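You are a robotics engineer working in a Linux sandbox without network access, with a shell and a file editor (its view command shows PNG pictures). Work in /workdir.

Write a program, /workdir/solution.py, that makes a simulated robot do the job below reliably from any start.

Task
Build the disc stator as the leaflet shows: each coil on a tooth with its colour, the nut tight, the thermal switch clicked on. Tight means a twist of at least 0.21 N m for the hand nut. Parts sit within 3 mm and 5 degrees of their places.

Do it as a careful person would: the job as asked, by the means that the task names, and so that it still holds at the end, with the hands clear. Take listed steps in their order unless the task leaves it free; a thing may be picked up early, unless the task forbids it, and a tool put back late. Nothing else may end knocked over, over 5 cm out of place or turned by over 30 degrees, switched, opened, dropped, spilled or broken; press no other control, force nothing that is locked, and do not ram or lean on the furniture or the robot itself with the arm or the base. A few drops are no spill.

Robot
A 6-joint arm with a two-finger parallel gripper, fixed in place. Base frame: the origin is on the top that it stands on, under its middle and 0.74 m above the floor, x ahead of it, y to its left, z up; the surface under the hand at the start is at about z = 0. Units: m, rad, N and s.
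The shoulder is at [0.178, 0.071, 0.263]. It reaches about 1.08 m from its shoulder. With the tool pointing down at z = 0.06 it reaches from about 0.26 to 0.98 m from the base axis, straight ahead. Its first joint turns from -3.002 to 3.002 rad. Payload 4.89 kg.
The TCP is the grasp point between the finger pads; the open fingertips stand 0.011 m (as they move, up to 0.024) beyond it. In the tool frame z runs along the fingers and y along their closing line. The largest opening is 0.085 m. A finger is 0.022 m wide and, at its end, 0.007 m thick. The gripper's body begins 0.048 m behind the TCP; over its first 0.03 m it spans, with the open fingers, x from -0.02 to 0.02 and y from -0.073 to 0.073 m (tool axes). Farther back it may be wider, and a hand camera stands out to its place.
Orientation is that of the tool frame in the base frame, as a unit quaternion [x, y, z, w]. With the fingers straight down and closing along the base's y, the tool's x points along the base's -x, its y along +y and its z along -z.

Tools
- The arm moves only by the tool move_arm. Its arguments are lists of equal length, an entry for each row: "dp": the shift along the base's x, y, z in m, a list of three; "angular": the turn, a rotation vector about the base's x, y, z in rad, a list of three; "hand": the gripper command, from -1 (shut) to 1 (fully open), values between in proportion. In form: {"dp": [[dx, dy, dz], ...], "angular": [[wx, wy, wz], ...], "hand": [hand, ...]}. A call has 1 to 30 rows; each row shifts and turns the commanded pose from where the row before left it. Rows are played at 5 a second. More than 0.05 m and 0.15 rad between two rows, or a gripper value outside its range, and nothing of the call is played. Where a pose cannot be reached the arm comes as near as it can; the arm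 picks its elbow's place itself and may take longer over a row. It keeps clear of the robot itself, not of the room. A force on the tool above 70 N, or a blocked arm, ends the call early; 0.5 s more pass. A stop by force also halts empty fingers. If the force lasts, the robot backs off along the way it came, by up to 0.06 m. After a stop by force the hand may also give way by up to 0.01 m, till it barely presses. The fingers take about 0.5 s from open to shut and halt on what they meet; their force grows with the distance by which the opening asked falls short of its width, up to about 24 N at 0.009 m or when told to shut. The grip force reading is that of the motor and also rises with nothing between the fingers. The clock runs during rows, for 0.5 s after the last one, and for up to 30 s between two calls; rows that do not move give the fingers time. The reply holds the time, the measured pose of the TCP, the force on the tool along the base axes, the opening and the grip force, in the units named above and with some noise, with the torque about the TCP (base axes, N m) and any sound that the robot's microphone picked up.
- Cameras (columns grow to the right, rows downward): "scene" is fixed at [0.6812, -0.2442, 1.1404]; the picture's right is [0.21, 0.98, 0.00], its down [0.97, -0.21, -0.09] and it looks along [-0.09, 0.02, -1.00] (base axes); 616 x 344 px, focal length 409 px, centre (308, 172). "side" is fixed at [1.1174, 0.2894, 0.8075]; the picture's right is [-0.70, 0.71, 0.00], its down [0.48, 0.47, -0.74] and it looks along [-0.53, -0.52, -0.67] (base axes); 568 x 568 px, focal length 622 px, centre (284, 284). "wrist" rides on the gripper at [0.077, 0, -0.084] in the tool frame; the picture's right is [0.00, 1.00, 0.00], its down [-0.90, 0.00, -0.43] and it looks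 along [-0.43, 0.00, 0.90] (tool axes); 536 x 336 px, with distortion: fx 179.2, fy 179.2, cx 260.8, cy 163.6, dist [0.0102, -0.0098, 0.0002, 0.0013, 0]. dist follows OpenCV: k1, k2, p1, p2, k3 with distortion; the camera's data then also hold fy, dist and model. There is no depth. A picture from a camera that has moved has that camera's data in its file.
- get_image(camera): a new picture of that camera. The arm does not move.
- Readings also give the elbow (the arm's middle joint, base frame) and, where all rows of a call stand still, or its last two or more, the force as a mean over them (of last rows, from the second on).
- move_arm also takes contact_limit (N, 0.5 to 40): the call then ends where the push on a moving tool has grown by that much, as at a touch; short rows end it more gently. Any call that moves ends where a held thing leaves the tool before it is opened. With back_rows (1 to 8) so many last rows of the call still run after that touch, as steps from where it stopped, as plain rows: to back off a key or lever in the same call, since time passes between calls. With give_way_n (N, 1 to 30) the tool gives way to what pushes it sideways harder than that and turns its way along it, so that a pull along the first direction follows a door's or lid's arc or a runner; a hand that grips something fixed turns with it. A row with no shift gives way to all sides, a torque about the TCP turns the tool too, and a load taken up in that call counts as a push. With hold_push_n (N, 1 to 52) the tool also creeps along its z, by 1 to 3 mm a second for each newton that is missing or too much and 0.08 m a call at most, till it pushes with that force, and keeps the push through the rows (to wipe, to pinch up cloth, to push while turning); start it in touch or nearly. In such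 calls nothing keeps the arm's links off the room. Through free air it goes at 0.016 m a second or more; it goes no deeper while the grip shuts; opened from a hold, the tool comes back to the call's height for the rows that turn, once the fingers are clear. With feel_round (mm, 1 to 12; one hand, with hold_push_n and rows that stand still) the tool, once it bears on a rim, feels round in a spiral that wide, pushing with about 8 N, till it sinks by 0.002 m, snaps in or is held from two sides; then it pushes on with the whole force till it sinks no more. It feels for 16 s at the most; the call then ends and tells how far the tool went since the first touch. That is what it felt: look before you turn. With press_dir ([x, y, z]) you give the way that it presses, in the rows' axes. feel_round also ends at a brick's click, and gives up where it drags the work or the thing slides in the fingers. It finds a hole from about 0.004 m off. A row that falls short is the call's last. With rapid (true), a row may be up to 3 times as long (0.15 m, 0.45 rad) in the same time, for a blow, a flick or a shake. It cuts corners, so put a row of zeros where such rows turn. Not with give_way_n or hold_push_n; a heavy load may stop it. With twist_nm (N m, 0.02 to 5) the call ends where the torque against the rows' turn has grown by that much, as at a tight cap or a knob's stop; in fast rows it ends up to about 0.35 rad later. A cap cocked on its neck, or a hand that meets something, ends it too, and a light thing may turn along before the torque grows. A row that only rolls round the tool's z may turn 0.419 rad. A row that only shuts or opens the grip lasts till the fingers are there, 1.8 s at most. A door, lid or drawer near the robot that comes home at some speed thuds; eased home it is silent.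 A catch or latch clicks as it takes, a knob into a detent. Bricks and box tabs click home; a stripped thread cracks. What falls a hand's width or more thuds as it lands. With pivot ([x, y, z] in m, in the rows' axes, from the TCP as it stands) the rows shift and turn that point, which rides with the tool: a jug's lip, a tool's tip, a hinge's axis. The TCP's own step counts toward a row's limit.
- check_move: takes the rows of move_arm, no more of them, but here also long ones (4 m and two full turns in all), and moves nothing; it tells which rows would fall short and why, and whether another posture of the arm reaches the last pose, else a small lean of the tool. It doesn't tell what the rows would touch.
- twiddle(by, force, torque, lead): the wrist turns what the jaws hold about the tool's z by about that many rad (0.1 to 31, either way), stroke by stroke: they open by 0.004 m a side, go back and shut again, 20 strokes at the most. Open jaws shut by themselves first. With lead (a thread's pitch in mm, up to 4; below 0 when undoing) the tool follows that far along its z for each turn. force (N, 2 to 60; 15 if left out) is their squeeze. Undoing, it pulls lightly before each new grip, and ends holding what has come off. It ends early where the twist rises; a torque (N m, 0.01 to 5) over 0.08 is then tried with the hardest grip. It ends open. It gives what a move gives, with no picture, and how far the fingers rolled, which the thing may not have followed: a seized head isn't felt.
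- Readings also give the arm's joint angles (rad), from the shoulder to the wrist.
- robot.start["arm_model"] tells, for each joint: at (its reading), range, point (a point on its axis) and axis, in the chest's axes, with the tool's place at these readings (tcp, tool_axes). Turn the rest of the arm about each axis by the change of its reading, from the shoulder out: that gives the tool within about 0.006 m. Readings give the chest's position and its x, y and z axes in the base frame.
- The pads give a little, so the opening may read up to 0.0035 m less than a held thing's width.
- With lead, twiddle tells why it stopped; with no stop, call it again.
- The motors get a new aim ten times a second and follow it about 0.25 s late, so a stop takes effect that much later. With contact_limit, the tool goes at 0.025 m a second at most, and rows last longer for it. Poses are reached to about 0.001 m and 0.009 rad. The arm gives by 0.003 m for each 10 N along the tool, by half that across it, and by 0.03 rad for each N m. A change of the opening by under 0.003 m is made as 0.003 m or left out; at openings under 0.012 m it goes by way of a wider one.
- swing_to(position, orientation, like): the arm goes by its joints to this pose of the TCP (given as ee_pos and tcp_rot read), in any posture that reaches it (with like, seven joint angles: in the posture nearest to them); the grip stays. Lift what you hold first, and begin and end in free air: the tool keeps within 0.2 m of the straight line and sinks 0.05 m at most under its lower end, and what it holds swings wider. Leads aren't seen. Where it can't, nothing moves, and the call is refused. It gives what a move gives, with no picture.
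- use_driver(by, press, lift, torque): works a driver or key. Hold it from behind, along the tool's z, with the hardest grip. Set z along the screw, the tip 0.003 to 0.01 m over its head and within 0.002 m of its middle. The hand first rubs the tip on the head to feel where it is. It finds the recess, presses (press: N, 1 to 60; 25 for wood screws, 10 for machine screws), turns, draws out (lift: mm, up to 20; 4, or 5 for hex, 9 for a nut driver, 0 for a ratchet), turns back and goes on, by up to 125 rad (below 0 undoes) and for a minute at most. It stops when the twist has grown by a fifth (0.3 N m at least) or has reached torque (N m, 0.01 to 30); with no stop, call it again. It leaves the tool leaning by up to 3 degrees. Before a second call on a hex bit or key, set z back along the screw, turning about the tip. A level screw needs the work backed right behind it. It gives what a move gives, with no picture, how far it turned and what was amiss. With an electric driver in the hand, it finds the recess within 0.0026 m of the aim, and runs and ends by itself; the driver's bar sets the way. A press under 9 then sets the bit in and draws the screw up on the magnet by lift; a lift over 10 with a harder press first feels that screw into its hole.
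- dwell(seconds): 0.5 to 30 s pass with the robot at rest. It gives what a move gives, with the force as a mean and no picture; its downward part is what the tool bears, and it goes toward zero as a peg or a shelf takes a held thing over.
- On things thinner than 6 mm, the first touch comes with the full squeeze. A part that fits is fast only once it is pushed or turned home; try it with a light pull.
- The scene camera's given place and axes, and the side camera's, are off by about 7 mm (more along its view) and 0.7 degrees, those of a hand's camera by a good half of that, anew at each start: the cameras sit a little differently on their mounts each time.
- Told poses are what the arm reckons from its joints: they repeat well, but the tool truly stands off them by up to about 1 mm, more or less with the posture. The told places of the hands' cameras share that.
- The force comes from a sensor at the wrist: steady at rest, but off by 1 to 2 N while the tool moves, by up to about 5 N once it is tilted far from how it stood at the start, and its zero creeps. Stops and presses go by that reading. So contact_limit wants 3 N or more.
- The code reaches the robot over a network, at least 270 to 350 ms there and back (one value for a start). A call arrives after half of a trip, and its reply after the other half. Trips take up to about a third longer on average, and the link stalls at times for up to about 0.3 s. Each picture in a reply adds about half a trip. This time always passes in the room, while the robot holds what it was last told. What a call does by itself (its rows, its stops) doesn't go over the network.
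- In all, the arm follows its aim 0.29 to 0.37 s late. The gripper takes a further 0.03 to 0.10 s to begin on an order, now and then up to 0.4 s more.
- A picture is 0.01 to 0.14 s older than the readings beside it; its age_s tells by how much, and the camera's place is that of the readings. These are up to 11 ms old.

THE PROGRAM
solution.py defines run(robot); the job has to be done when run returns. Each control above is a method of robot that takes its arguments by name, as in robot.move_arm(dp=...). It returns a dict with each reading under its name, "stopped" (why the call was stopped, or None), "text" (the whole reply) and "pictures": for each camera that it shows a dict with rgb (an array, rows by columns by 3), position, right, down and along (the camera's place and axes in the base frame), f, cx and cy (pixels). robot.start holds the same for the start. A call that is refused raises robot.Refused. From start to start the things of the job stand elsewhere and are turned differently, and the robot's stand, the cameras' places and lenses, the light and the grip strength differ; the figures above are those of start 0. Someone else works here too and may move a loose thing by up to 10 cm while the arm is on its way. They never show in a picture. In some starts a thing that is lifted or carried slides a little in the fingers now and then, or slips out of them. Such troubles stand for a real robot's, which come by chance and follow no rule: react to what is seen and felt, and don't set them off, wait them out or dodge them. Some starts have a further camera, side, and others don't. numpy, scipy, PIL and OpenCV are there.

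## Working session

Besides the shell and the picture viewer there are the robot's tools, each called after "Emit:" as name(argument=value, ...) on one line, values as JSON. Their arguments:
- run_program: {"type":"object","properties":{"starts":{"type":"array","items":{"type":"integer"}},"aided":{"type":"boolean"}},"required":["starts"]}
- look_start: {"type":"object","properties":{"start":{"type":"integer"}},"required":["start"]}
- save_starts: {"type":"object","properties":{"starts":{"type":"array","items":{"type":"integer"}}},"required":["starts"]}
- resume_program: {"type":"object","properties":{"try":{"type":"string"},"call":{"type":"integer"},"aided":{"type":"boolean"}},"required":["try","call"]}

Start 0 reads:
clock: 0.0
ee_pos: [0.39, -0.2898, 0.3698]
tcp_rot: [0.0, 1.0, 0.0, 0.0]
force: [0.0, 0.0, 0.0]
moment: [0.0, 0.0, 0.0]
opening: 0.0851
finger_force: 0.1
joint angles: [-1.031, -0.161, 0.0, 1.913, 1.754, 1.571, -1.031]
elbow: [0.0312, 0.0621, 0.683]
chest position: [0.0001, -0.0001, 0.263]
chest axes: [[1.0, 0.0004, 0.0], [-0.0004, 1.0, 0.0], [0.0, 0.0, 1.0]]
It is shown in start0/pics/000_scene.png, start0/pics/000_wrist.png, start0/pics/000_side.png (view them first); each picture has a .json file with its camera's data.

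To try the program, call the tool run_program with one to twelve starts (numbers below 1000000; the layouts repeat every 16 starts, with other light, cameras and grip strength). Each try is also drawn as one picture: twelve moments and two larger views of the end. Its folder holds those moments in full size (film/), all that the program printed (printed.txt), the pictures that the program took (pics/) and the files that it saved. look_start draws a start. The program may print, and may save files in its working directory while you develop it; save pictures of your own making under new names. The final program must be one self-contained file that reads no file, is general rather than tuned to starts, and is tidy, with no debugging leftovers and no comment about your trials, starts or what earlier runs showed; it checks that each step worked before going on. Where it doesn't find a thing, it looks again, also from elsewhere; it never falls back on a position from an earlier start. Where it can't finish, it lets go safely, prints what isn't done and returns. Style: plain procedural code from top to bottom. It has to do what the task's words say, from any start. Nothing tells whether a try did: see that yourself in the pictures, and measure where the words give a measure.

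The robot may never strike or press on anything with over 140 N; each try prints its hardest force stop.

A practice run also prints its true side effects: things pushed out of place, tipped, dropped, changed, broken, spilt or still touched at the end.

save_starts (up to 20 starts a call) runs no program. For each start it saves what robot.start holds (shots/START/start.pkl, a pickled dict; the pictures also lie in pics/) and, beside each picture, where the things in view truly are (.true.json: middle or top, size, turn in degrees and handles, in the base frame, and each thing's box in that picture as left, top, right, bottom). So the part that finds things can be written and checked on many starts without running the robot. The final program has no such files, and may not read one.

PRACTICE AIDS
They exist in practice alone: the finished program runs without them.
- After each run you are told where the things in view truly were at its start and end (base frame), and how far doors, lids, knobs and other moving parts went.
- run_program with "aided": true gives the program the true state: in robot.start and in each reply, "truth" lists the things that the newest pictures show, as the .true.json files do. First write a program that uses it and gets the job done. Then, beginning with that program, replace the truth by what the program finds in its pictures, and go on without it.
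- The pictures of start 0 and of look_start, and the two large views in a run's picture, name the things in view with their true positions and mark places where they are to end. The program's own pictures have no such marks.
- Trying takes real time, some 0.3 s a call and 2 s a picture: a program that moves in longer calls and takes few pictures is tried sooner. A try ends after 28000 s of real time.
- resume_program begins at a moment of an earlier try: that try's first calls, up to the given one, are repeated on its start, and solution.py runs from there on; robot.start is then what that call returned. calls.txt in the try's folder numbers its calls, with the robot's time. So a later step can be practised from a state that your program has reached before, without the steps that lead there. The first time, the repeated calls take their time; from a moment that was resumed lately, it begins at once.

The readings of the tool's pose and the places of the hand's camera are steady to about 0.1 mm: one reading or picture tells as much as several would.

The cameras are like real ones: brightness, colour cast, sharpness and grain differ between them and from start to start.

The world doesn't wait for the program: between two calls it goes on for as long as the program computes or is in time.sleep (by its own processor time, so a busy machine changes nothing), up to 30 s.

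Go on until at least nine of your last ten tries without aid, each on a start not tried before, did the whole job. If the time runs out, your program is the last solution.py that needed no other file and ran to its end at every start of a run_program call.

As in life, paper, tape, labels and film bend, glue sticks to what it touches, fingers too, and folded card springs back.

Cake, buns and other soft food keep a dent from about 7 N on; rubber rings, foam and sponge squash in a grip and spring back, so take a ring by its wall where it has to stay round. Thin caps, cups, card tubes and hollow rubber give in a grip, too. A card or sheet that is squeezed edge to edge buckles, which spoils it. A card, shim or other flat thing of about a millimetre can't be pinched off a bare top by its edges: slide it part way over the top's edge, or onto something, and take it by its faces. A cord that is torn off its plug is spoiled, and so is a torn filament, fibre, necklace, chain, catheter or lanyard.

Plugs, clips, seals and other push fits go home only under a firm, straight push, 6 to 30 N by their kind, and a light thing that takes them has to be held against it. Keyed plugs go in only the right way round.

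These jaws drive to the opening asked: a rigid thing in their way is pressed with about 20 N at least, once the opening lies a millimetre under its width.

```bash
cd /workdir; ls -laR . | head -50; cat start0/pics/*.json; nproc; free -g; python3 -c "import cv2, scipy, numpy; print(cv2.__version__, scipy.__version__, numpy.__version__)"; pip list 2>/dev/null
```

```text
.:
total 16
drwxr-xr-x  4 agent agent 4096 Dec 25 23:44 .
drwxr-xr-x 22 root  root  4096 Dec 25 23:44 ..
drwxr-xr-x  2 agent agent 4096 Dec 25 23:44 pics
drwxr-xr-x  3 agent agent 4096 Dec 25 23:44 start0

./pics:
total 8
drwxr-xr-x 2 agent agent 4096 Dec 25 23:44 .
drwxr-xr-x 4 agent agent 4096 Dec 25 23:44 ..

./start0:
total 12
drwxr-xr-x 3 agent agent 4096 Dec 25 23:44 .
drwxr-xr-x 4 agent agent 4096 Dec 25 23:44 ..
drwxr-xr-x 2 agent agent 4096 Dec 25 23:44 pics

./start0/pics:
total 988
drwxr-xr-x 2 agent agent   4096 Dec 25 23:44 .
drwxr-xr-x 3 agent agent   4096 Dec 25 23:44 ..
-rw-r--r-- 1 agent agent    198 Jan  1  1970 000_scene.json
-rw-r--r-- 1 agent agent 276013 Jan  1  1970 000_scene.png
-rw-r--r-- 1 agent agent    197 Jan  1  1970 000_side.json
-rw-r--r-- 1 agent agent 422140 Jan  1  1970 000_side.png
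-rw-r--r-- 1 agent agent    275 Jan  1  1970 000_wrist.json
-rw-r--r-- 1 agent agent 284349 Jan  1  1970 000_wrist.png
{"position": [0.6812, -0.2442, 1.1404], "right": [0.2121, 0.9772, 0.0], "down": [0.9734, -0.2113, -0.0882], "along": [-0.0862, 0.0187, -0.9961], "f": 408.9, "cx": 308.0, "cy": 172.0, "age_s": 0.042}{"position": [1.1174, 0.2894, 0.8075], "right": [-0.7029, 0.7113, 0.0], "down": [0.4759, 0.4702, -0.7433], "along": [-0.5287, -0.5224, -0.669], "f": 622.3, "cx": 284.0, "cy": 284.0, "age_s": 0.032}{"position": [0.3129, -0.2897, 0.4543], "right": [0.0016, 1.0, 0.0003], "down": [0.9021, -0.0015, 0.4315], "along": [0.4315, -0.0004, -0.9021], "f": 179.2, "cx": 260.8, "cy": 163.6, "fy": 179.2, "dist": [0.0102, -0.0098, 0.0002, 0.0013, 0], "model": "radial", "age_s": 0.031}2
               total        used        free      shared  buff/cache   available
Mem:               3           0           3           0           0           3
Swap:              0           0           0
4.12.0 1.16.1 2.3.5
```

View /workdir/start0/pics/000_scene.png

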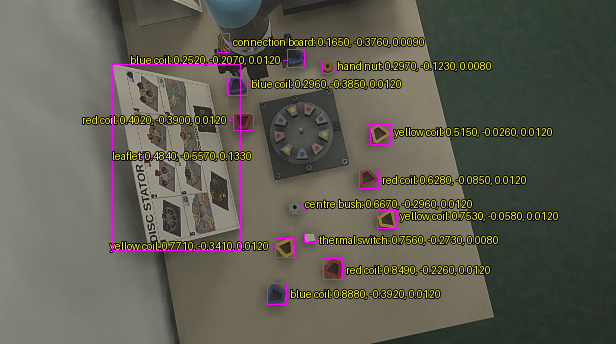

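View /workdir/start0/pics/000_wrist.png

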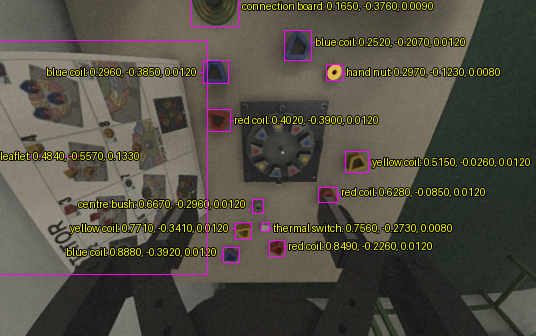

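View /workdir/start0/pics/000_side.png

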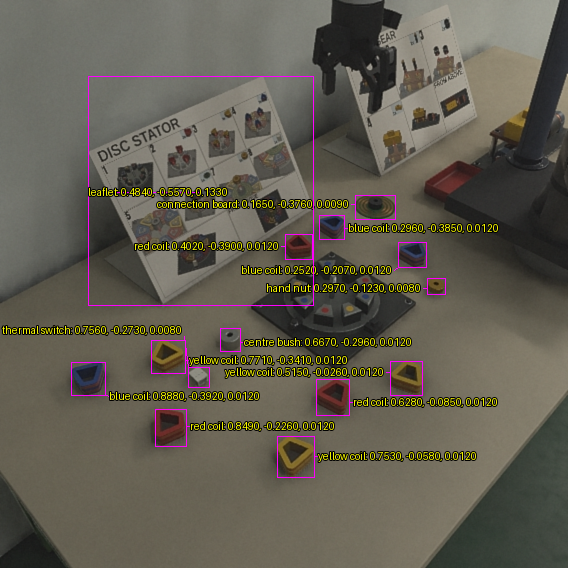

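Emit:
save_starts(starts=[0,1,2,3,4,5,6,7,8,9,10,11,12,13,14,15])

```text
shots/0: start.pkl, pics/000_scene.true.json, pics/000_wrist.true.json, pics/000_side.true.json
shots/1: start.pkl, pics/000_scene.true.json, pics/000_wrist.true.json, pics/000_side.true.json
shots/2: start.pkl, pics/000_scene.true.json, pics/000_wrist.true.json, pics/000_side.true.json
shots/3: start.pkl, pics/000_scene.true.json, pics/000_wrist.true.json, pics/000_side.true.json
shots/4: start.pkl, pics/000_scene.true.json, pics/000_wrist.true.json, pics/000_side.true.json
shots/5: start.pkl, pics/000_scene.true.json, pics/000_wrist.true.json, pics/000_side.true.json
shots/6: start.pkl, pics/000_scene.true.json, pics/000_wrist.true.json, pics/000_side.true.json
shots/7: start.pkl, pics/000_scene.true.json, pics/000_wrist.true.json, pics/000_side.true.json
shots/8: start.pkl, pics/000_scene.true.json, pics/000_wrist.true.json, pics/000_side.true.json
shots/9: start.pkl, pics/000_scene.true.json, pics/000_wrist.true.json, pics/000_side.true.json
shots/10: start.pkl, pics/000_scene.true.json, pics/000_wrist.true.json, pics/000_side.true.json
shots/11: start.pkl, pics/000_scene.true.json, pics/000_wrist.true.json, pics/000_side.true.json
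shots/12: start.pkl, pics/000_scene.true.json, pics/000_wrist.true.json, pics/000_side.true.json
shots/13: start.pkl, pics/000_scene.true.json, pics/000_wrist.true.json, pics/000_side.true.json
shots/14: start.pkl, pics/000_scene.true.json, pics/000_wrist.true.json, pics/000_side.true.json
shots/15: start.pkl, pics/000_scene.true.json, pics/000_wrist.true.json, pics/000_side.true.json
```

Emit:
look_start(start=1)

```text
clock: 0.0
ee_pos: [0.4418, -0.329, 0.2938]
tcp_rot: [0.0, 1.0, 0.0, 0.0]
force: [0.0, 0.0, 0.0]
moment: [0.0, 0.0, 0.0]
opening: 0.0853
finger_force: 0.1
joint angles: [-0.981, 0.058, 0.0, 1.911, 1.967, 1.571, -0.981]
elbow: [0.0791, -0.0161, 0.687]
chest position: [0.0, 0.0, 0.2632]
chest axes: [[1.0, 0.0, 0.0], [0.0, 1.0, 0.0], [0.0, 0.0, 1.0]]
pictures: runs/002_start1/pics/000_scene.png, runs/002_start1/pics/000_wrist.png, runs/002_start1/pics/000_side.png
```

```bash
cd /workdir; ls shots/0 shots/0/pics; cat shots/0/pics/000_scene.true.json; echo; cat shots/0/pics/000_side.true.json | head -c 3000; echo; python3 -c "
import pickle
s=pickle.load(open('shots/0/start.pkl','rb'))
for k,v in s.items():
    if k!='pictures': print(k, v)
for k,v in s['pictures'].items(): print(k,{a:(b if a!='rgb' else b.shape) for a,b in v.items()})
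"
```

```text
shots/0:
pics
start.pkl

shots/0/pics:
000_scene.json
000_scene.png
000_scene.true.json
000_side.json
000_side.png
000_side.true.json
000_wrist.json
000_wrist.png
000_wrist.true.json
{"time_s": 0.0, "things": [{"name": "red coil", "centre": [0.402, -0.39, 0.012], "size": [0.044, 0.051, 0.024], "yaw": 166.0, "tilt": 0, "foot_top_z": [0.0, 0.024], "box": [233, 113, 253, 130]}, {"name": "yellow coil", "centre": [0.771, -0.341, 0.012], "size": [0.044, 0.051, 0.024], "yaw": -168.0, "tilt": 0, "foot_top_z": [0.0, 0.024], "box": [275, 238, 294, 257]}, {"name": "blue coil", "centre": [0.888, -0.392, 0.012], "size": [0.044, 0.051, 0.024], "yaw": -116.0, "tilt": 0, "foot_top_z": [0.0, 0.024], "box": [267, 283, 286, 304]}, {"name": "red coil", "centre": [0.628, -0.085, 0.012], "size": [0.044, 0.051, 0.024], "yaw": 12.0, "tilt": 0, "foot_top_z": [0.0, 0.024], "box": [359, 169, 378, 188]}, {"name": "yellow coil", "centre": [0.753, -0.058, 0.012], "size": [0.044, 0.051, 0.024], "yaw": 89.0, "tilt": 0, "foot_top_z": [0.0, 0.024], "box": [377, 210, 396, 228]}, {"name": "blue coil", "centre": [0.252, -0.207, 0.012], "size": [0.044, 0.051, 0.024], "yaw": -111.0, "tilt": 0, "foot_top_z": [0.0, 0.024], "box": [287, 49, 304, 67]}, {"name": "red coil", "centre": [0.849, -0.226, 0.012], "size": [0.044, 0.051, 0.024], "yaw": -36.0, "tilt": 0, "foot_top_z": [0.0, 0.024], "box": [323, 258, 342, 279]}, {"name": "yellow coil", "centre": [0.515, -0.026, 0.012], "size": [0.044, 0.051, 0.024], "yaw": 21.0, "tilt": 0, "foot_top_z": [0.0, 0.024], "box": [370, 124, 390, 144]}, {"name": "blue coil", "centre": [0.296, -0.385, 0.012], "size": [0.044, 0.051, 0.024], "yaw": -3.0, "tilt": 0, "foot_top_z": [0.0, 0.024], "box": [228, 77, 247, 95]}, {"name": "centre bush", "centre": [0.667, -0.296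, 0.012], "size": [0.034, 0.034, 0.024], "yaw": 52.0, "tilt": 0, "foot_top_z": [0.0, 0.024], "box": [289, 201, 301, 213]}, {"name": "connection board", "centre": [0.165, -0.376, 0.009], "size": [0.09, 0.09, 0.018], "yaw": 15.0, "tilt": 0, "foot_top_z": [0.0, 0.018], "box": [217, 33, 229, 52]}, {"name": "hand nut", "centre": [0.297, -0.123, 0.008], "size": [0.032, 0.032, 0.016], "yaw": -142.0, "tilt": 0, "foot_top_z": [0.0, 0.016], "box": [322, 61, 333, 73]}, {"name": "thermal switch", "centre": [0.756, -0.273, 0.008], "size": [0.021, 0.015, 0.026], "yaw": -2.0, "tilt": 90, "foot_top_z": [0.0, 0.015], "box": [304, 233, 315, 242]}, {"name": "leaflet", "centre": [0.484, -0.557, 0.133], "size": [0.42, 0.193, 0.265], "yaw": -179.0, "tilt": 0, "foot_top_z": [0.0, 0.265], "box": [112, 64, 240, 250]}]}
{"time_s": 0.0, "things": [{"name": "red coil", "centre": [0.402, -0.39, 0.012], "size": [0.044, 0.051, 0.024], "yaw": 166.0, "tilt": 0, "foot_top_z": [0.0, 0.024], "box": [285, 234, 312, 259]}, {"name": "yellow coil", "centre": [0.771, -0.341, 0.012], "size": [0.044, 0.051, 0.024], "yaw": -168.0, "tilt": 0, "foot_top_z": [0.0, 0.024], "box": [151, 340, 185, 373]}, {"name": "blue coil", "centre": [0.888, -0.392, 0.012], "size": [0.044, 0.051, 0.024], "yaw": -116.0, "tilt": 0, "foot_top_z": [0.0, 0.024], "box": [71, 362, 105, 395]}, {"name": "red coil", "centre": [0.628, -0.085, 0.012], "size": [0.044, 0.051, 0.024], "yaw": 12.0, "tilt": 0, "foot_top_z": [0.0, 0.024], "box": [316, 379, 349, 415]}, {"name": "yellow coil", "centre": [0.753, -0.058, 0.012], "size": [0.044, 0.051, 0.024], "yaw": 89.0, "tilt": 0, "foot_top_z": [0.0, 0.024], "box": [277, 436, 314, 477]}, {"name": "blue coil", "centre": [0.252, -0.207, 0.012], "size": [0.044, 0.051, 0.024], "yaw": -111.0, "tilt": 0, "foot_top_z":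 [0.0, 0.024], "box": [398, 242, 426, 267]}, {"name": "red coil", "centre": [0.849, -0.226, 0.012], "size": [0.044, 0.051, 0.024], "yaw": -36.0, "tilt": 0, "foot_top_z": [0.0, 0.024], "box": [155, 409, 186, 446]}, {"name": "yellow coil", "centre": [0.515, -0.026, 0.012], "size": [0.044, 0.051, 0.024], "yaw": 21.0, "tilt": 0, "foot_top_z": [0.0, 0.024], "box": [390, 361, 422, 395]}, {"name": "blue coil", "centre": [0.296, -0.385, 0.012], "size": [0.044, 0.051, 0.024], "yaw": -3.0, "tilt": 0, "foot_top_z": [0.0, 0.024], "box": [319, 215, 344, 239]}, {"name": "centre bush", "centre": [0.667, -0.296, 0.012], "size": [0.034, 0.034, 0.024], "yaw": 52.0, "tilt": 0, "foot_top_z": [0.0, 0.024], "box": [220, 328, 240, 351]}, {"name": "connection board", "centre": [0.165, -0.376, 0.009], "size": [0.09, 0.09, 0.018], "yaw": 15.0, "tilt": 0, "foot_top_z": [0.0, 0.018], "box": [355, 195, 395, 219]}, {"name": "hand nut", "centre": [0.297, -0.123, 0.008], "size": [0.032, 0.032, 0.016], "yaw": -142.0, "tilt": 0, "foot_top_z": [0.0, 0.016], "box": [427, 278, 445, 294]}, {"name": "thermal switch", "centre": [0.756, -0.273, 0.008], "size": [0.021, 0.015, 0.026], "yaw": -2.0, "tilt": 90, "foot_top_z": [0.0, 0.015], "box": [188, 367, 209, 387]}, {"name": "leaflet", "centre": [0.484, -0.557, 0.133], "size": [0.42, 0.193, 0.265], "yaw": -179.0, "tilt": 0, "foot_top_z": [0.0, 0.265], "box": [88, 76, 313, 305]}]}
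stopped None
text clock: 0.0
ee_pos: [0.39, -0.2898, 0.3698]
tcp_rot: [0.0, 1.0, 0.0, 0.0]
force: [0.0, 0.0, 0.0]
moment: [0.0, 0.0, 0.0]
opening: 0.0851
finger_force: 0.1
joint angles: [-1.031, -0.161, 0.0, 1.913, 1.754, 1.571, -1.031]
elbow: [0.0312, 0.0621, 0.683]
chest position: [0.0001, -0.0001, 0.263]
chest axes: [[1.0, 0.0004, 0.0], [-0.0004, 1.0, 0.0], [0.0, 0.0, 1.0]]
clock 0.0
ee_pos [0.39, -0.2898, 0.3698]
tcp_rot [0.0, 1.0, 0.0, 0.0]
force [0.0, 0.0, 0.0]
moment [0.0, 0.0, 0.0]
opening 0.0851
finger_force 0.1
joint angles [-1.031, -0.161, 0.0, 1.913, 1.754, 1.571, -1.031]
elbow [0.0312, 0.0621, 0.683]
chest position [0.0001, -0.0001, 0.263]
chest axes [[1.0, 0.0004, 0.0], [-0.0004, 1.0, 0.0], [0.0, 0.0, 1.0]]
arm_model {'at': [-1.03149, -0.1597, 0.0, 1.91201, 1.75318, 1.57045, -1.03097], 'range': [[-2.96706, 2.96706], [-1.65806, 1.95477], [0.0, 0.0], [0.03491, 2.86234], [-1.15192, 4.76475], [-2.96706, 2.96706], [-3.05433, 3.05433]], 'point': [[0.06, 0.0, 0.0], [0.1784, 0.0709, 0.0], [0.1784, 0.0709, 0.0], [0.0313, 0.0616, 0.4196], [0.2293, -0.2692, 0.3489], [0.3383, -0.204, 0.3489], [0.3897, -0.2899, 0.249]], 'axis': [[0.0, 0.0, 1.0], [0.8581, 0.5135, 0.0], [0.0, 0.0, 0.0], [0.8581, 0.5135, 0.0], [-0.8581, -0.5135, 0.0], [-0.5135, 0.8581, -0.0009], [0.0008, -0.0006, -1.0]], 'slides': [False, False, False, False, False, False, False], 'tcp': [0.3898, -0.29, 0.1069], 'tool_axes': [[-1.0, 0.0005, -0.0008], [0.0005, 1.0, -0.0006], [0.0008, -0.0006, -1.0]]}
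scene {'position': array([ 0.6812, -0.2442,  1.1404]), 'right': array([0.2121, 0.9772, 0.    ]), 'down': array([ 0.9734, -0.2113, -0.0882]), 'along': array([-0.0862,  0.0187, -0.9961]), 'f': 408.9, 'cx': 308.0, 'cy': 172.0, 'age_s': 0.042, 'rgb': (344, 616, 3)}
wrist {'position': array([ 0.3129, -0.2897,  0.4543]), 'right': array([1.6e-03, 1.0e+00, 3.0e-04]), 'down': array([ 0.9021, -0.0015,  0.4315]), 'along': array([ 4.315e-01, -4.000e-04, -9.021e-01]), 'f': 179.2, 'cx': 260.8, 'cy': 163.6, 'fy': 179.2, 'dist': array([ 0.0102, -0.0098,  0.0002,  0.0013,  0.    ]), 'model': 'radial', 'age_s': 0.031, 'rgb': (336, 536, 3)}
side {'position': array([1.1174, 0.2894, 0.8075]), 'right': array([-0.7029,  0.7113,  0.    ]), 'down': array([ 0.4759,  0.4702, -0.7433]), 'along': array([-0.5287, -0.5224, -0.669 ]), 'f': 622.3, 'cx': 284.0, 'cy': 284.0, 'age_s': 0.032, 'rgb': (568, 568, 3)}
```

```bash
cd /workdir; mkdir -p tmp; python3 -c "
import pickle, cv2, numpy as np
ims=[]
for i in range(16):
    s=pickle.load(open(f'shots/{i}/start.pkl','rb'))
    print(i, s['ee_pos'], {k:(v['rgb'].shape, np.round(v['position'],2).tolist(), v['f']) for k,v in s['pictures'].items()})
    im=s['pictures']['scene']['rgb'][:,:,::-1]
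    ims.append(cv2.resize(im,(616,344)))
for j in range(2):
    cv2.imwrite(f'tmp/m{j}.png', np.vstack([np.hstack(ims[8*j+2*r:8*j+2*r+2]) for r in range(4)]))
s=pickle.load(open('shots/0/start.pkl','rb'))
im=s['pictures']['side']['rgb'][:,:,::-1]
cv2.imwrite('tmp/a.png', cv2.resize(im[60:380,70:460],None,fx=3.5,fy=3.5,interpolation=cv2.INTER_CUBIC))
"
```

```text
0 [0.39, -0.2898, 0.3698] {'scene': ((344, 616, 3), [0.68, -0.24, 1.14], 408.9), 'wrist': ((336, 536, 3), [0.31, -0.29, 0.45], 179.2), 'side': ((568, 568, 3), [1.12, 0.29, 0.81], 622.3)}
1 [0.4418, -0.329, 0.2938] {'scene': ((344, 616, 3), [0.69, -0.01, 1.08], 394.5), 'wrist': ((336, 536, 3), [0.37, -0.33, 0.38], 179.2), 'side': ((568, 568, 3), [1.41, 0.38, 1.51], 780.3)}
2 [0.4868, -0.0264, 0.313] {'scene': ((344, 616, 3), [0.76, 0.0, 1.14], 417.3), 'wrist': ((336, 536, 3), [0.41, -0.03, 0.4], 179.2), 'side': ((568, 568, 3), [1.31, 0.2, 0.7], 527.2)}
3 [0.5111, -0.105, 0.2695] {'scene': ((344, 616, 3), [0.71, 0.16, 1.45], 472.6), 'wrist': ((336, 536, 3), [0.43, -0.1, 0.35], 179.2), 'side': ((568, 568, 3), [1.43, 0.31, 1.04], 780.3)}
4 [0.3256, -0.3799, 0.3707] {'scene': ((344, 616, 3), [0.72, -0.5, 1.45], 404.0), 'wrist': ((336, 536, 3), [0.25, -0.38, 0.45], 179.2), 'side': ((568, 568, 3), [0.94, -0.8, 0.93], 559.7)}
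5 [0.4119, -0.3006, 0.3503] {'scene': ((344, 616, 3), [0.65, 0.04, 1.04], 411.9), 'wrist': ((336, 536, 3), [0.34, -0.3, 0.43], 179.2), 'side': ((568, 568, 3), [1.34, 0.27, 0.94], 780.3)}
6 [0.3276, -0.4649, 0.335] {'scene': ((344, 616, 3), [0.41, 0.18, 1.05], 457.2), 'wrist': ((336, 536, 3), [0.25, -0.46, 0.42], 179.2), 'side': ((568, 568, 3), [1.06, 0.08, 0.94], 593.7)}
7 [0.2581, -0.4487, 0.3734] {'scene': ((344, 616, 3), [0.55, -0.42, 1.15], 340.5), 'wrist': ((336, 536, 3), [0.18, -0.45, 0.46], 179.2), 'side': ((568, 568, 3), [1.1, -0.71, 0.72], 520.0)}
8 [0.318, -0.5394, 0.356] {'scene': ((344, 616, 3), [0.45, 0.2, 1.08], 355.7), 'wrist': ((336, 536, 3), [0.24, -0.54, 0.44], 179.2), 'side': ((568, 568, 3), [1.06, 0.23, 0.9], 540.5)}
9 [0.4498, -0.0547, 0.3577] {'scene': ((344, 616, 3), [0.7, 0.03, 1.12], 409.8), 'wrist': ((336, 536, 3), [0.37, -0.05, 0.44], 179.2), 'side': ((568, 568, 3), [1.25, 0.01, 0.83], 650.3)}
10 [0.4482, -0.3472, 0.3325] {'scene': ((344, 616, 3), [0.76, 0.18, 1.44], 447.5), 'wrist': ((336, 536, 3), [0.37, -0.35, 0.42], 179.2), 'side': ((568, 568, 3), [1.21, 0.31, 0.72], 654.0)}
11 [0.5299, -0.124, 0.3546] {'scene': ((344, 616, 3), [0.45, -0.5, 1.49], 467.6), 'wrist': ((336, 536, 3), [0.45, -0.12, 0.44], 179.2), 'side': ((568, 568, 3), [1.45, 0.46, 0.89], 780.3)}
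12 [0.5244, -0.0391, 0.3518] {'scene': ((344, 616, 3), [0.89, -0.05, 1.03], 412.8), 'wrist': ((336, 536, 3), [0.45, -0.04, 0.44], 179.2), 'side': ((568, 568, 3), [1.33, 0.55, 0.89], 780.3)}
13 [0.1992, -0.5825, 0.3434] {'scene': ((344, 616, 3), [0.15, -0.78, 1.44], 437.4), 'wrist': ((336, 536, 3), [0.12, -0.58, 0.43], 179.2), 'side': ((568, 568, 3), [0.97, -0.67, 0.72], 505.3)}
14 [0.4779, -0.4314, 0.3634] {'scene': ((344, 616, 3), [0.39, 0.05, 1.04], 345.2), 'wrist': ((336, 536, 3), [0.4, -0.43, 0.45], 179.2), 'side': ((568, 568, 3), [1.23, 0.16, 0.85], 604.2)}
15 [0.3367, -0.5446, 0.281] {'scene': ((344, 616, 3), [0.42, -0.01, 1.15], 384.5), 'wrist': ((336, 536, 3), [0.26, -0.54, 0.37], 179.2), 'side': ((568, 568, 3), [1.26, 0.38, 1.11], 780.3)}
```

View /workdir/tmp/a.png

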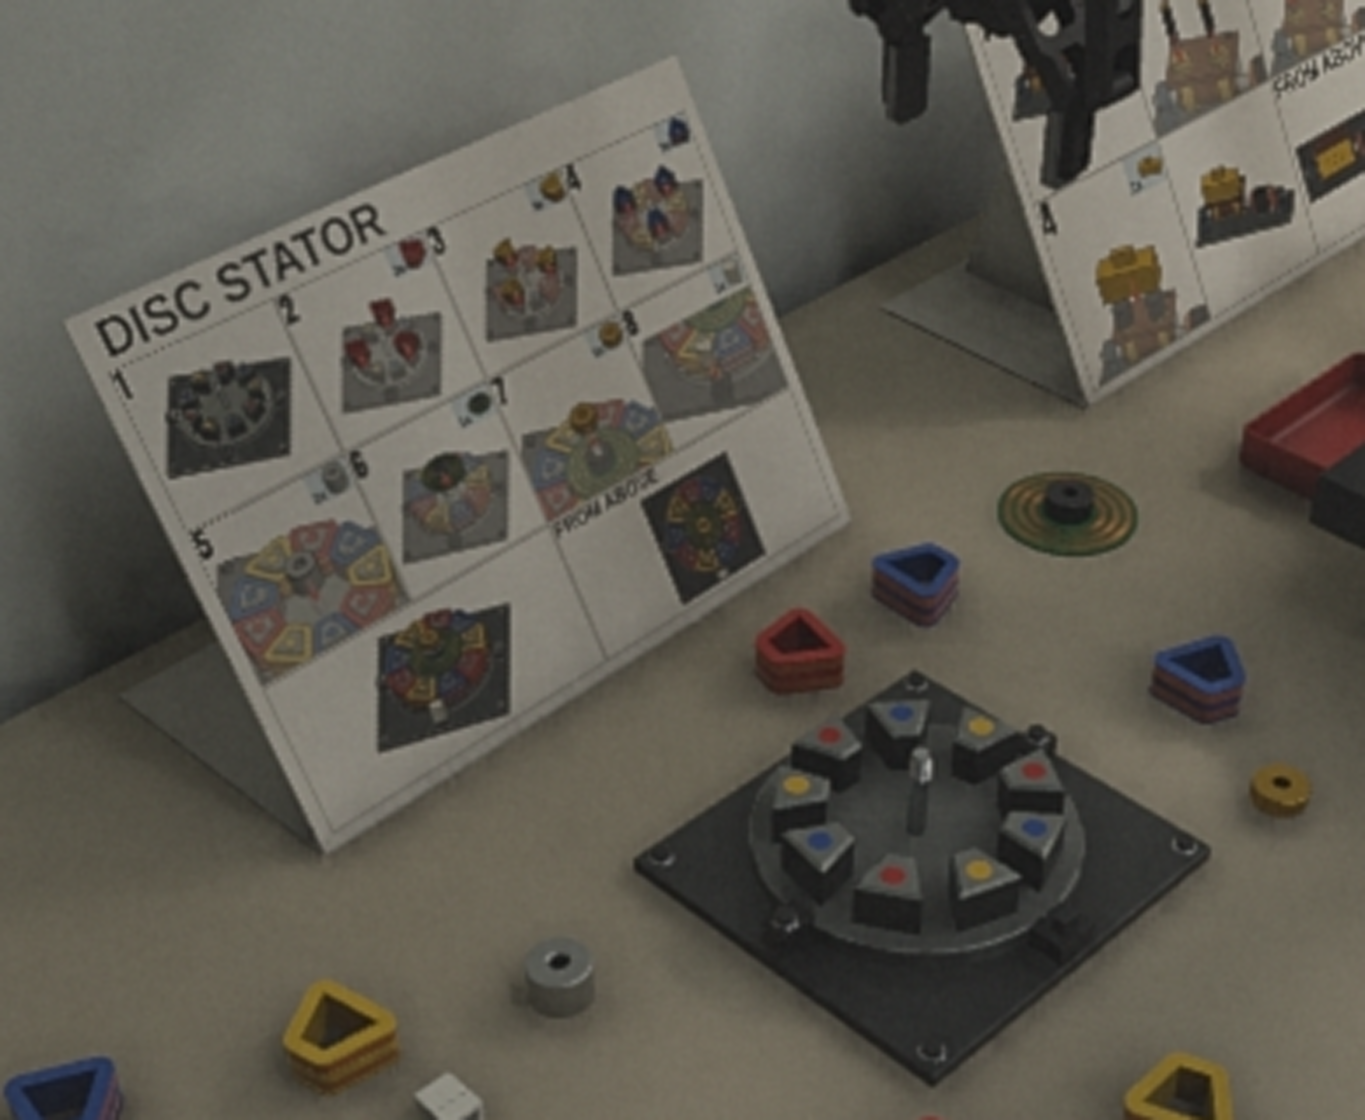

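View /workdir/tmp/m0.png

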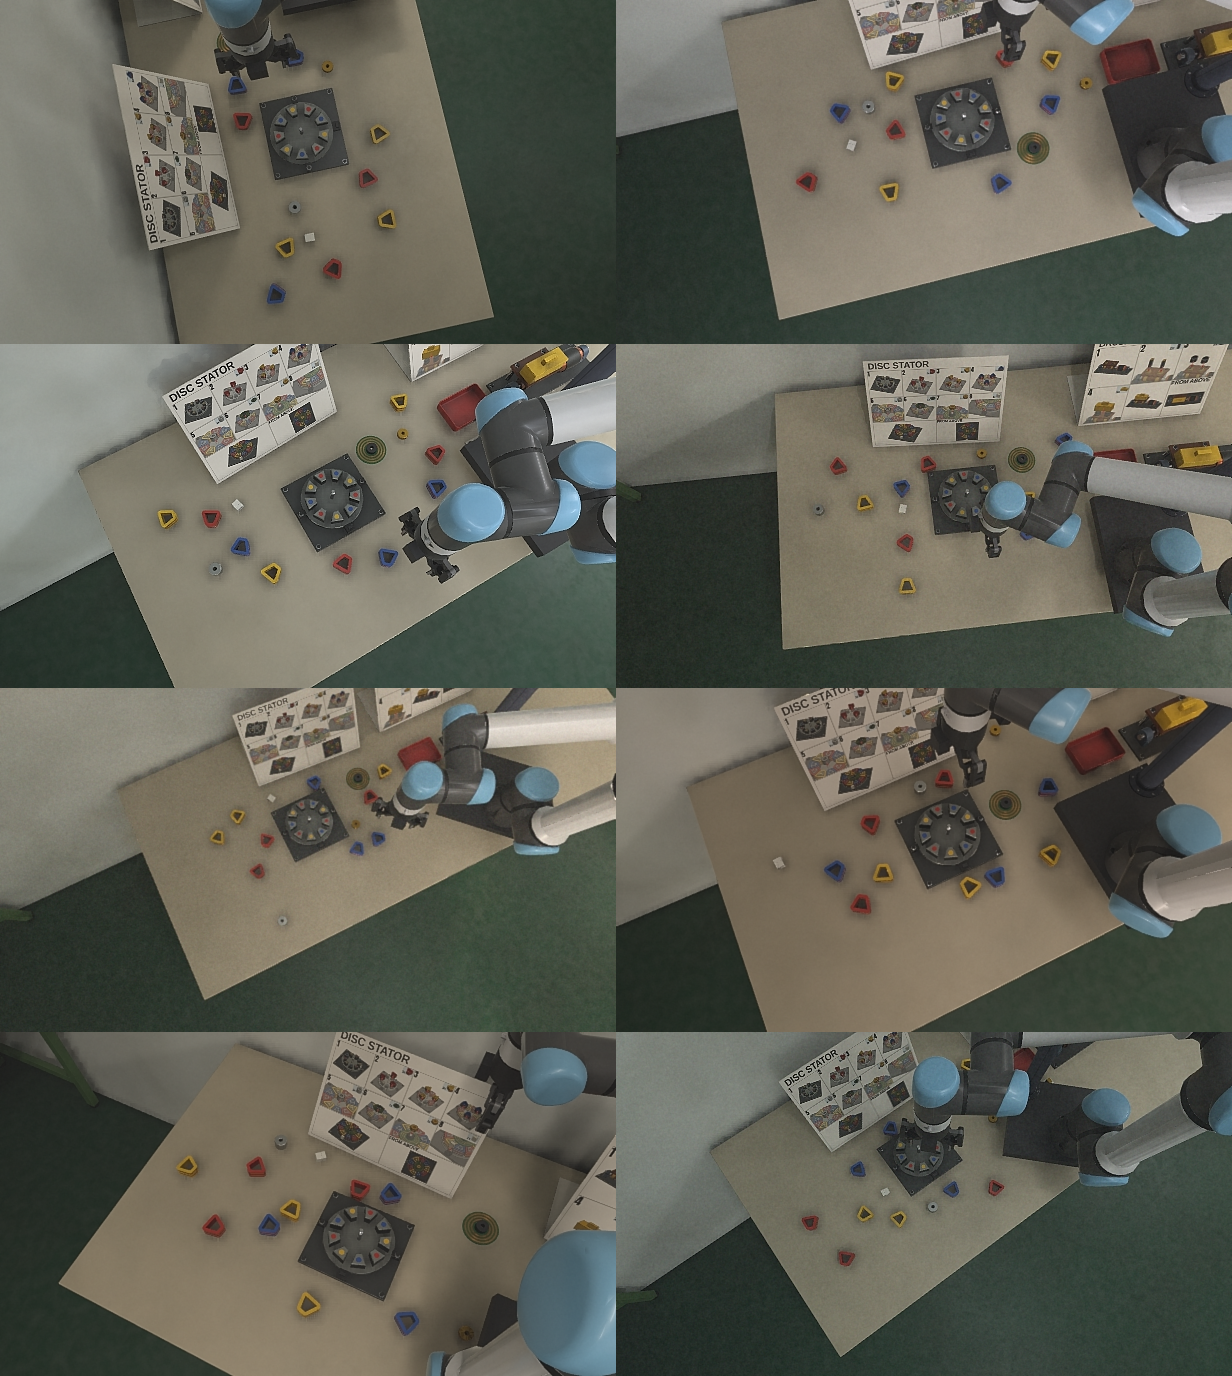

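View /workdir/tmp/m1.png

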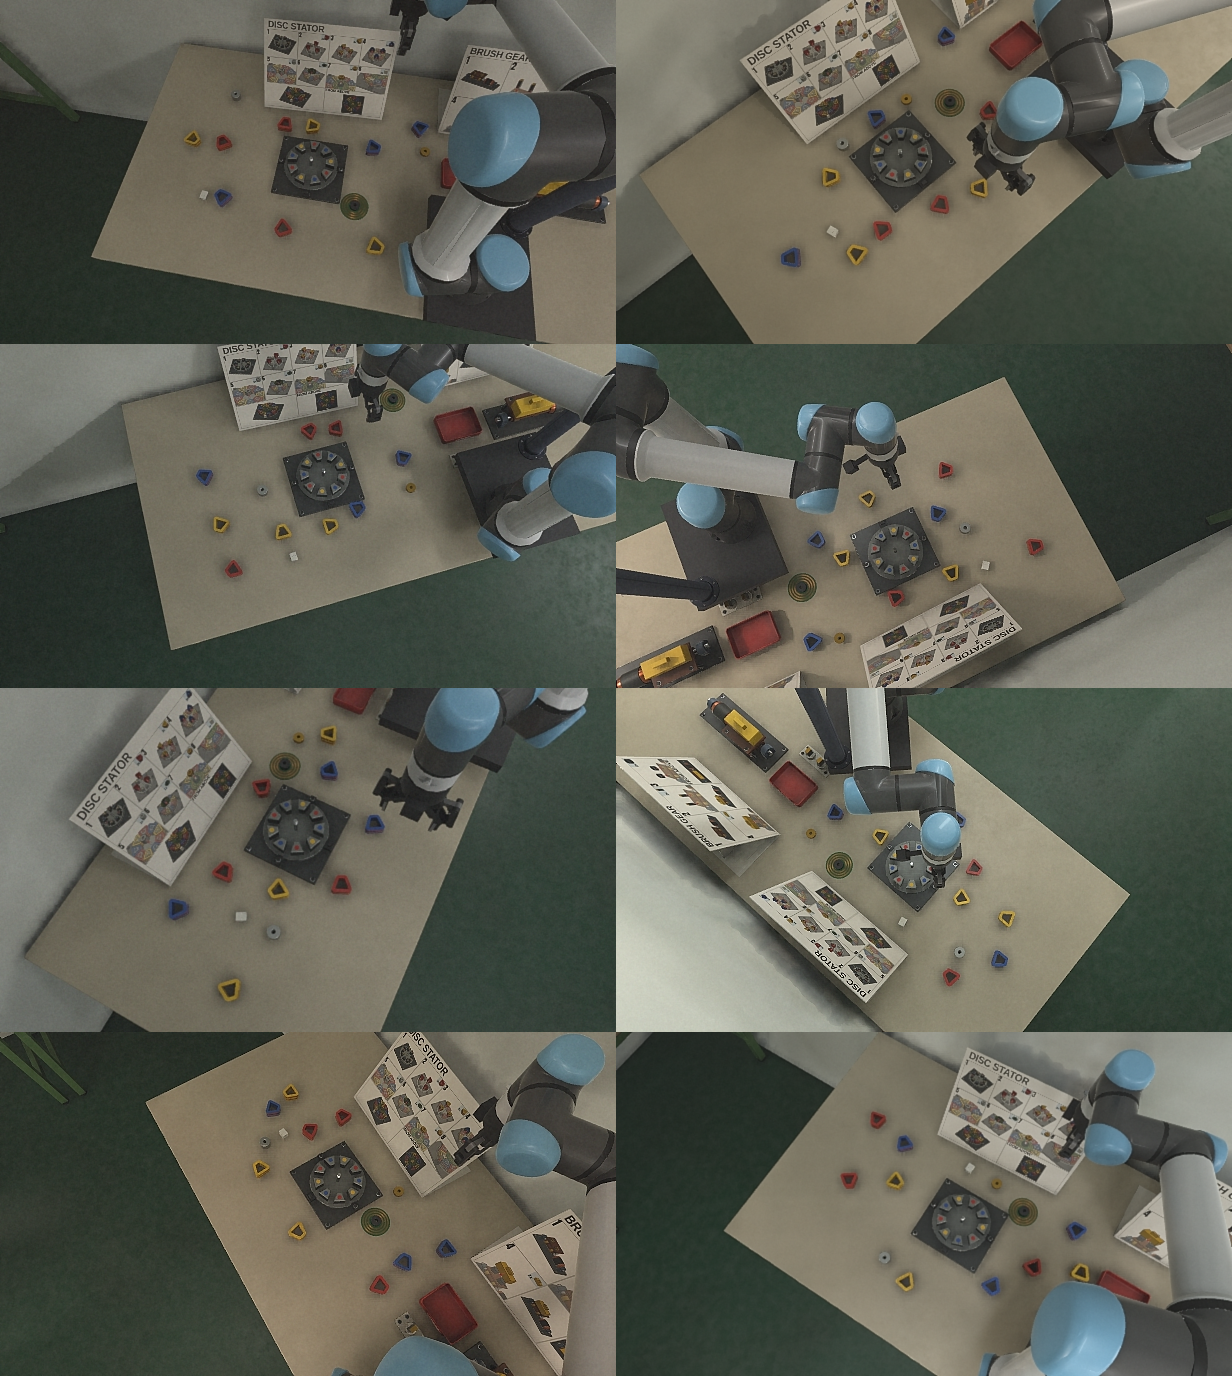

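```bash
cd /workdir; python3 -c "
import json, numpy as np, glob
for i in range(16):
    T={}
    for c in ['scene','side','wrist']:
        for t in json.load(open(f'shots/{i}/pics/000_{c}.true.json'))['things']:
            T.setdefault((t['name'],tuple(t['centre'])),t).setdefault('cams',[]).append(c[:2])
    print('---',i,len(T))
    print('; '.join('%s %.3f %.3f y%d r%.2f'%(t['name'].replace(' coil','').split()[-1],*t['centre'][:2],t['yaw'],np.hypot(*t['centre'][:2]))+('' if 'sc' in t['cams'] else ' NOSCENE')+(' tilt%d'%t['tilt'] if t['tilt'] else '') for t in T.values()))
print(set((k[0],tuple(t['size'])) for k,t in T.items()))
"; cat runs/002_start1/pics/*.json | head -c 600; ls runs
```

```text
--- 0 14
red 0.402 -0.390 y166 r0.56; yellow 0.771 -0.341 y-168 r0.84; blue 0.888 -0.392 y-116 r0.97; red 0.628 -0.085 y12 r0.63; yellow 0.753 -0.058 y89 r0.76; blue 0.252 -0.207 y-111 r0.33; red 0.849 -0.226 y-36 r0.88; yellow 0.515 -0.026 y21 r0.52; blue 0.296 -0.385 y-3 r0.49; bush 0.667 -0.296 y52 r0.73; board 0.165 -0.376 y15 r0.41; nut 0.297 -0.123 y-142 r0.32; switch 0.756 -0.273 y-2 r0.80 tilt90; leaflet 0.484 -0.557 y-179 r0.74
--- 1 14
red 0.355 -0.378 y-86 r0.52; yellow 0.679 -0.384 y-119 r0.78; blue 0.844 -0.336 y136 r0.91; red 0.708 -0.247 y-163 r0.75; yellow 0.758 -0.086 y-92 r0.76; blue 0.464 -0.043 y111 r0.47; red 0.966 -0.169 y43 r0.98; yellow 0.237 -0.345 y141 r0.42; blue 0.274 -0.223 y145 r0.35; bush 0.762 -0.330 y-105 r0.83; board 0.347 -0.114 y-110 r0.37; nut 0.158 -0.255 y4 r0.30; switch 0.831 -0.238 y147 r0.86 tilt90; leaflet 0.529 -0.546 y-177 r0.76
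--- 2 13
red 0.185 -0.254 y9 r0.31; yellow 0.946 -0.461 y-7 r1.05; blue 0.805 -0.288 y50 r0.85; red 0.584 -0.110 y30 r0.59; yellow 0.764 -0.183 y22 r0.79; blue 0.475 -0.063 y-130 r0.48; red 0.843 -0.399 y-120 r0.93; yellow 0.187 -0.446 y-109 r0.48; blue 0.242 -0.165 y-6 r0.29; bush 0.894 -0.267 y-65 r0.93; board 0.339 -0.361 y-115 r0.50; nut 0.234 -0.356 y-94 r0.43; switch 0.761 -0.401 y16 r0.86 tilt90
--- 3 13
red 0.629 -0.410 y104 r0.75; yellow 0.842 -0.300 y98 r0.89; blue 0.717 -0.338 y29 r0.79; red 0.920 -0.431 y-147 r1.02; yellow 0.735 -0.023 y87 r0.74; blue 0.168 -0.442 y41 r0.47; red 0.723 -0.158 y50 r0.74; yellow 0.327 -0.253 y-92 r0.41; blue 0.342 -0.147 y-146 r0.37; bush 0.989 -0.294 y74 r1.03; board 0.318 -0.394 y-169 r0.51; nut 0.447 -0.427 y-129 r0.62; switch 0.723 -0.268 y160 r0.77 tilt90
--- 4 13
red 0.139 -0.457 y41 r0.48; yellow 0.371 -0.900 y80 r0.97; blue 0.152 -0.670 y-25 r0.69; red 0.425 -0.765 y-177 r0.88; yellow 0.468 -0.937 y2 r1.05; blue 0.285 -0.378 y-63 r0.47; red 0.543 -0.754 y-127 r0.93; yellow 0.025 -0.438 y52 r0.44; blue 0.344 -0.441 y3 r0.56; bush 0.680 -0.613 y137 r0.92; board 0.080 -0.520 y136 r0.53; nut 0.258 -0.474 y98 r0.54; switch 0.263 -0.804 y165 r0.85 tilt90
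--- 5 14
red 0.353 -0.439 y61 r0.56; yellow 0.433 -0.132 y109 r0.45; blue 0.725 -0.318 y30 r0.79; red 0.700 -0.208 y56 r0.73; yellow 0.618 -0.259 y68 r0.67; blue 0.358 -0.123 y-95 r0.38; red 0.596 -0.402 y137 r0.72; yellow 0.196 -0.118 y20 r0.23; blue 0.104 -0.293 y67 r0.31; bush 0.427 -0.441 y158 r0.61; board 0.233 -0.300 y170 r0.38; nut 0.149 -0.518 y109 r0.54; switch 0.855 -0.402 y-175 r0.94 tilt90; leaflet 0.484 -0.592 y-179 r0.76
--- 6 14
red 0.523 -0.360 y-86 r0.63; yellow 0.953 -0.229 y-13 r0.98; blue 0.681 -0.173 y-2 r0.70; red 0.794 -0.304 y-135 r0.85; yellow 0.653 -0.237 y88 r0.69; blue 0.293 -0.101 y49 r0.31; red 0.803 -0.112 y-11 r0.81; yellow 0.513 -0.033 y-107 r0.51; blue 0.447 -0.383 y-123 r0.59; bush 0.771 -0.405 y-164 r0.87; board 0.207 -0.402 y18 r0.45; nut 0.166 -0.134 y176 r0.21; switch 0.656 -0.414 y130 r0.78 tilt90; leaflet 0.505 -0.552 y177 r0.75
--- 7 13
red 0.253 -0.217 y159 r0.33; yellow 0.413 -0.644 y147 r0.77; blue 0.262 -0.697 y114 r0.74; red 0.568 -0.677 y180 r0.88; yellow 0.407 -0.525 y-38 r0.66; blue 0.281 -0.361 y-134 r0.46; red 0.470 -0.819 y-159 r0.94; yellow -0.195 -0.375 y89 r0.42; blue 0.092 -0.610 y2 r0.62; bush 0.351 -0.419 y35 r0.55; board -0.042 -0.442 y-131 r0.44; nut -0.006 -0.255 y-130 r0.26; switch 0.323 -0.589 y-143 r0.67 tilt90
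--- 8 14
red 0.570 -0.060 y-131 r0.57; yellow 0.538 -0.433 y-1 r0.69; blue 0.779 -0.129 y147 r0.79; red 0.635 -0.428 y89 r0.77; yellow 0.930 -0.312 y-30 r0.98; blue 0.176 -0.492 y147 r0.52; red 0.829 -0.320 y123 r0.89; yellow 0.283 -0.054 y-16 r0.29; blue 0.323 -0.386 y-8 r0.50; bush 0.835 -0.515 y-111 r0.98; board 0.361 -0.175 y74 r0.40; nut 0.151 -0.405 y133 r0.43; switch 0.838 -0.126 y-5 r0.85 tilt90; leaflet 0.519 -0.596 y-178 r0.79
--- 9 13
red 0.238 -0.229 y167 r0.33; yellow 0.705 -0.365 y-34 r0.79; blue 0.921 -0.257 y149 r0.96; red 0.686 -0.158 y-23 r0.70; yellow 0.780 -0.154 y106 r0.80; blue 0.497 -0.422 y-17 r0.65; red 0.522 -0.111 y40 r0.53; yellow 0.413 -0.076 y141 r0.42; blue 0.170 -0.498 y-179 r0.53; bush 0.623 -0.422 y-76 r0.75; board 0.300 -0.327 y89 r0.44; nut 0.394 -0.415 y-84 r0.57; switch 0.794 -0.243 y20 r0.83 tilt90
--- 10 14
red 0.481 -0.436 y172 r0.65; yellow 0.748 -0.139 y89 r0.76; blue 0.949 -0.390 y142 r1.03; red 0.930 -0.063 y-161 r0.93; yellow 0.934 -0.213 y-122 r0.96; blue 0.492 -0.147 y13 r0.51; red 0.567 -0.454 y32 r0.73; yellow 0.593 -0.116 y1 r0.60; blue 0.295 -0.271 y-121 r0.40; bush 0.775 -0.290 y-116 r0.83; board 0.254 -0.492 y15 r0.55; nut 0.301 -0.168 y115 r0.34; switch 0.735 -0.052 y-177 r0.74 tilt90; leaflet 0.584 -0.608 y178 r0.84
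--- 11 13
red 0.415 -0.416 y177 r0.59; yellow 0.602 -0.421 y83 r0.73; blue 0.643 -0.229 y47 r0.68; red 0.732 -0.107 y153 r0.74; yellow 0.462 -0.088 y-158 r0.47; blue 0.259 -0.148 y111 r0.30; red 0.884 -0.456 y169 r0.99; yellow 0.310 -0.235 y81 r0.39; blue 0.126 -0.426 y-70 r0.44; bush 0.704 -0.309 y-11 r0.77; board 0.158 -0.263 y-70 r0.31; nut 0.206 -0.455 y-68 r0.50; switch 0.712 -0.444 y-38 r0.84 tilt90
--- 12 13
red 0.451 -0.427 y-142 r0.62; yellow 0.691 -0.249 y148 r0.73; blue 0.844 -0.449 y-57 r0.96; red 0.602 -0.111 y25 r0.61; yellow 0.955 -0.233 y-137 r0.98; blue 0.408 -0.106 y31 r0.42; red 0.707 -0.397 y3 r0.81; yellow 0.209 -0.340 y114 r0.40; blue 0.318 -0.286 y131 r0.43; bush 0.788 -0.207 y49 r0.81; board 0.352 -0.409 y83 r0.54; nut 0.255 -0.415 y-27 r0.49; switch 0.790 -0.300 y27 r0.85 tilt90
--- 13 14
red 0.124 -0.308 y60 r0.33; yellow 0.422 -0.719 y-26 r0.83; blue 0.389 -0.850 y157 r0.93; red 0.336 -0.553 y146 r0.65; yellow 0.281 -0.648 y26 r0.71; blue 0.297 -0.388 y155 r0.49; red 0.228 -0.890 y-51 r0.92; yellow 0.030 -0.422 y-35 r0.42; blue -0.114 -0.332 y153 r0.35; bush 0.263 -0.818 y-115 r0.86; board -0.111 -0.509 y144 r0.52; nut -0.201 -0.397 y-165 r0.44; switch 0.089 -0.710 y-31 r0.72 tilt90; leaflet -0.118 -0.738 y136 r0.75
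--- 14 14
red 0.335 -0.165 y24 r0.37; yellow 0.838 -0.048 y-174 r0.84; blue 1.005 -0.193 y48 r1.02; red 0.859 -0.376 y-172 r0.94; yellow 1.029 -0.272 y-90 r1.06; blue 0.320 -0.392 y-89 r0.51; red 0.871 -0.254 y-143 r0.91; yellow 0.595 -0.045 y13 r0.60; blue 0.357 -0.266 y123 r0.45; bush 0.909 -0.106 y88 r0.92; board 0.501 -0.267 y137 r0.57; nut 0.543 -0.382 y19 r0.66; switch 0.911 -0.176 y94 r0.93 tilt90; leaflet 0.694 -0.541 y177 r0.88
--- 15 14
red 0.221 -0.279 y-38 r0.36; yellow 0.706 -0.287 y-7 r0.76; blue 0.756 -0.410 y135 r0.86; red 0.875 -0.430 y-80 r0.97; yellow 0.513 -0.046 y-30 r0.52; blue 0.297 -0.167 y-34 r0.34; red 0.833 -0.213 y-56 r0.86; yellow 0.100 -0.341 y101 r0.36; blue 0.168 -0.446 y161 r0.48; bush 0.605 -0.072 y-160 r0.61; board 0.326 -0.416 y-104 r0.53; nut 0.439 -0.449 y-62 r0.63; switch 0.536 -0.450 y-3 r0.70 tilt90; leaflet 0.479 -0.602 y-177 r0.77
{('yellow coil', (0.044, 0.051, 0.024)), ('red coil', (0.044, 0.051, 0.024)), ('connection board', (0.09, 0.09, 0.018)), ('centre bush', (0.034, 0.034, 0.024)), ('blue coil', (0.044, 0.051, 0.024)), ('hand nut', (0.032, 0.032, 0.016)), ('leaflet', (0.42, 0.193, 0.265)), ('thermal switch', (0.021, 0.015, 0.026))}
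{"position": [0.6924, -0.0072, 1.0842], "right": [-0.9726, 0.2324, 0.0], "down": [0.2307, 0.9657, -0.1193], "along": [-0.0277, -0.116, -0.9929], "f": 394.5, "cx": 308.0, "cy": 172.0, "age_s": 0.062}{"position": [1.4121, 0.3819, 1.5141], "right": [-0.5943, 0.8042, 0.0], "down": [0.6615, 0.4888, -0.5687], "along": [-0.4574, -0.338, -0.8225], "f": 780.3, "cx": 284.0, "cy": 284.0, "age_s": 0.069}{"position": [0.3651, -0.3291, 0.378], "right": [-0.0021, 1.0, 0.0022], "down": [0.903, 0.001, 0.4295], "along": [0.4295, 0.0028, -0.903], "f": 179.2, "cx": 260.8, "cy": 163.6, "fy": 179.2, "dist": [0.0102002_start1
```

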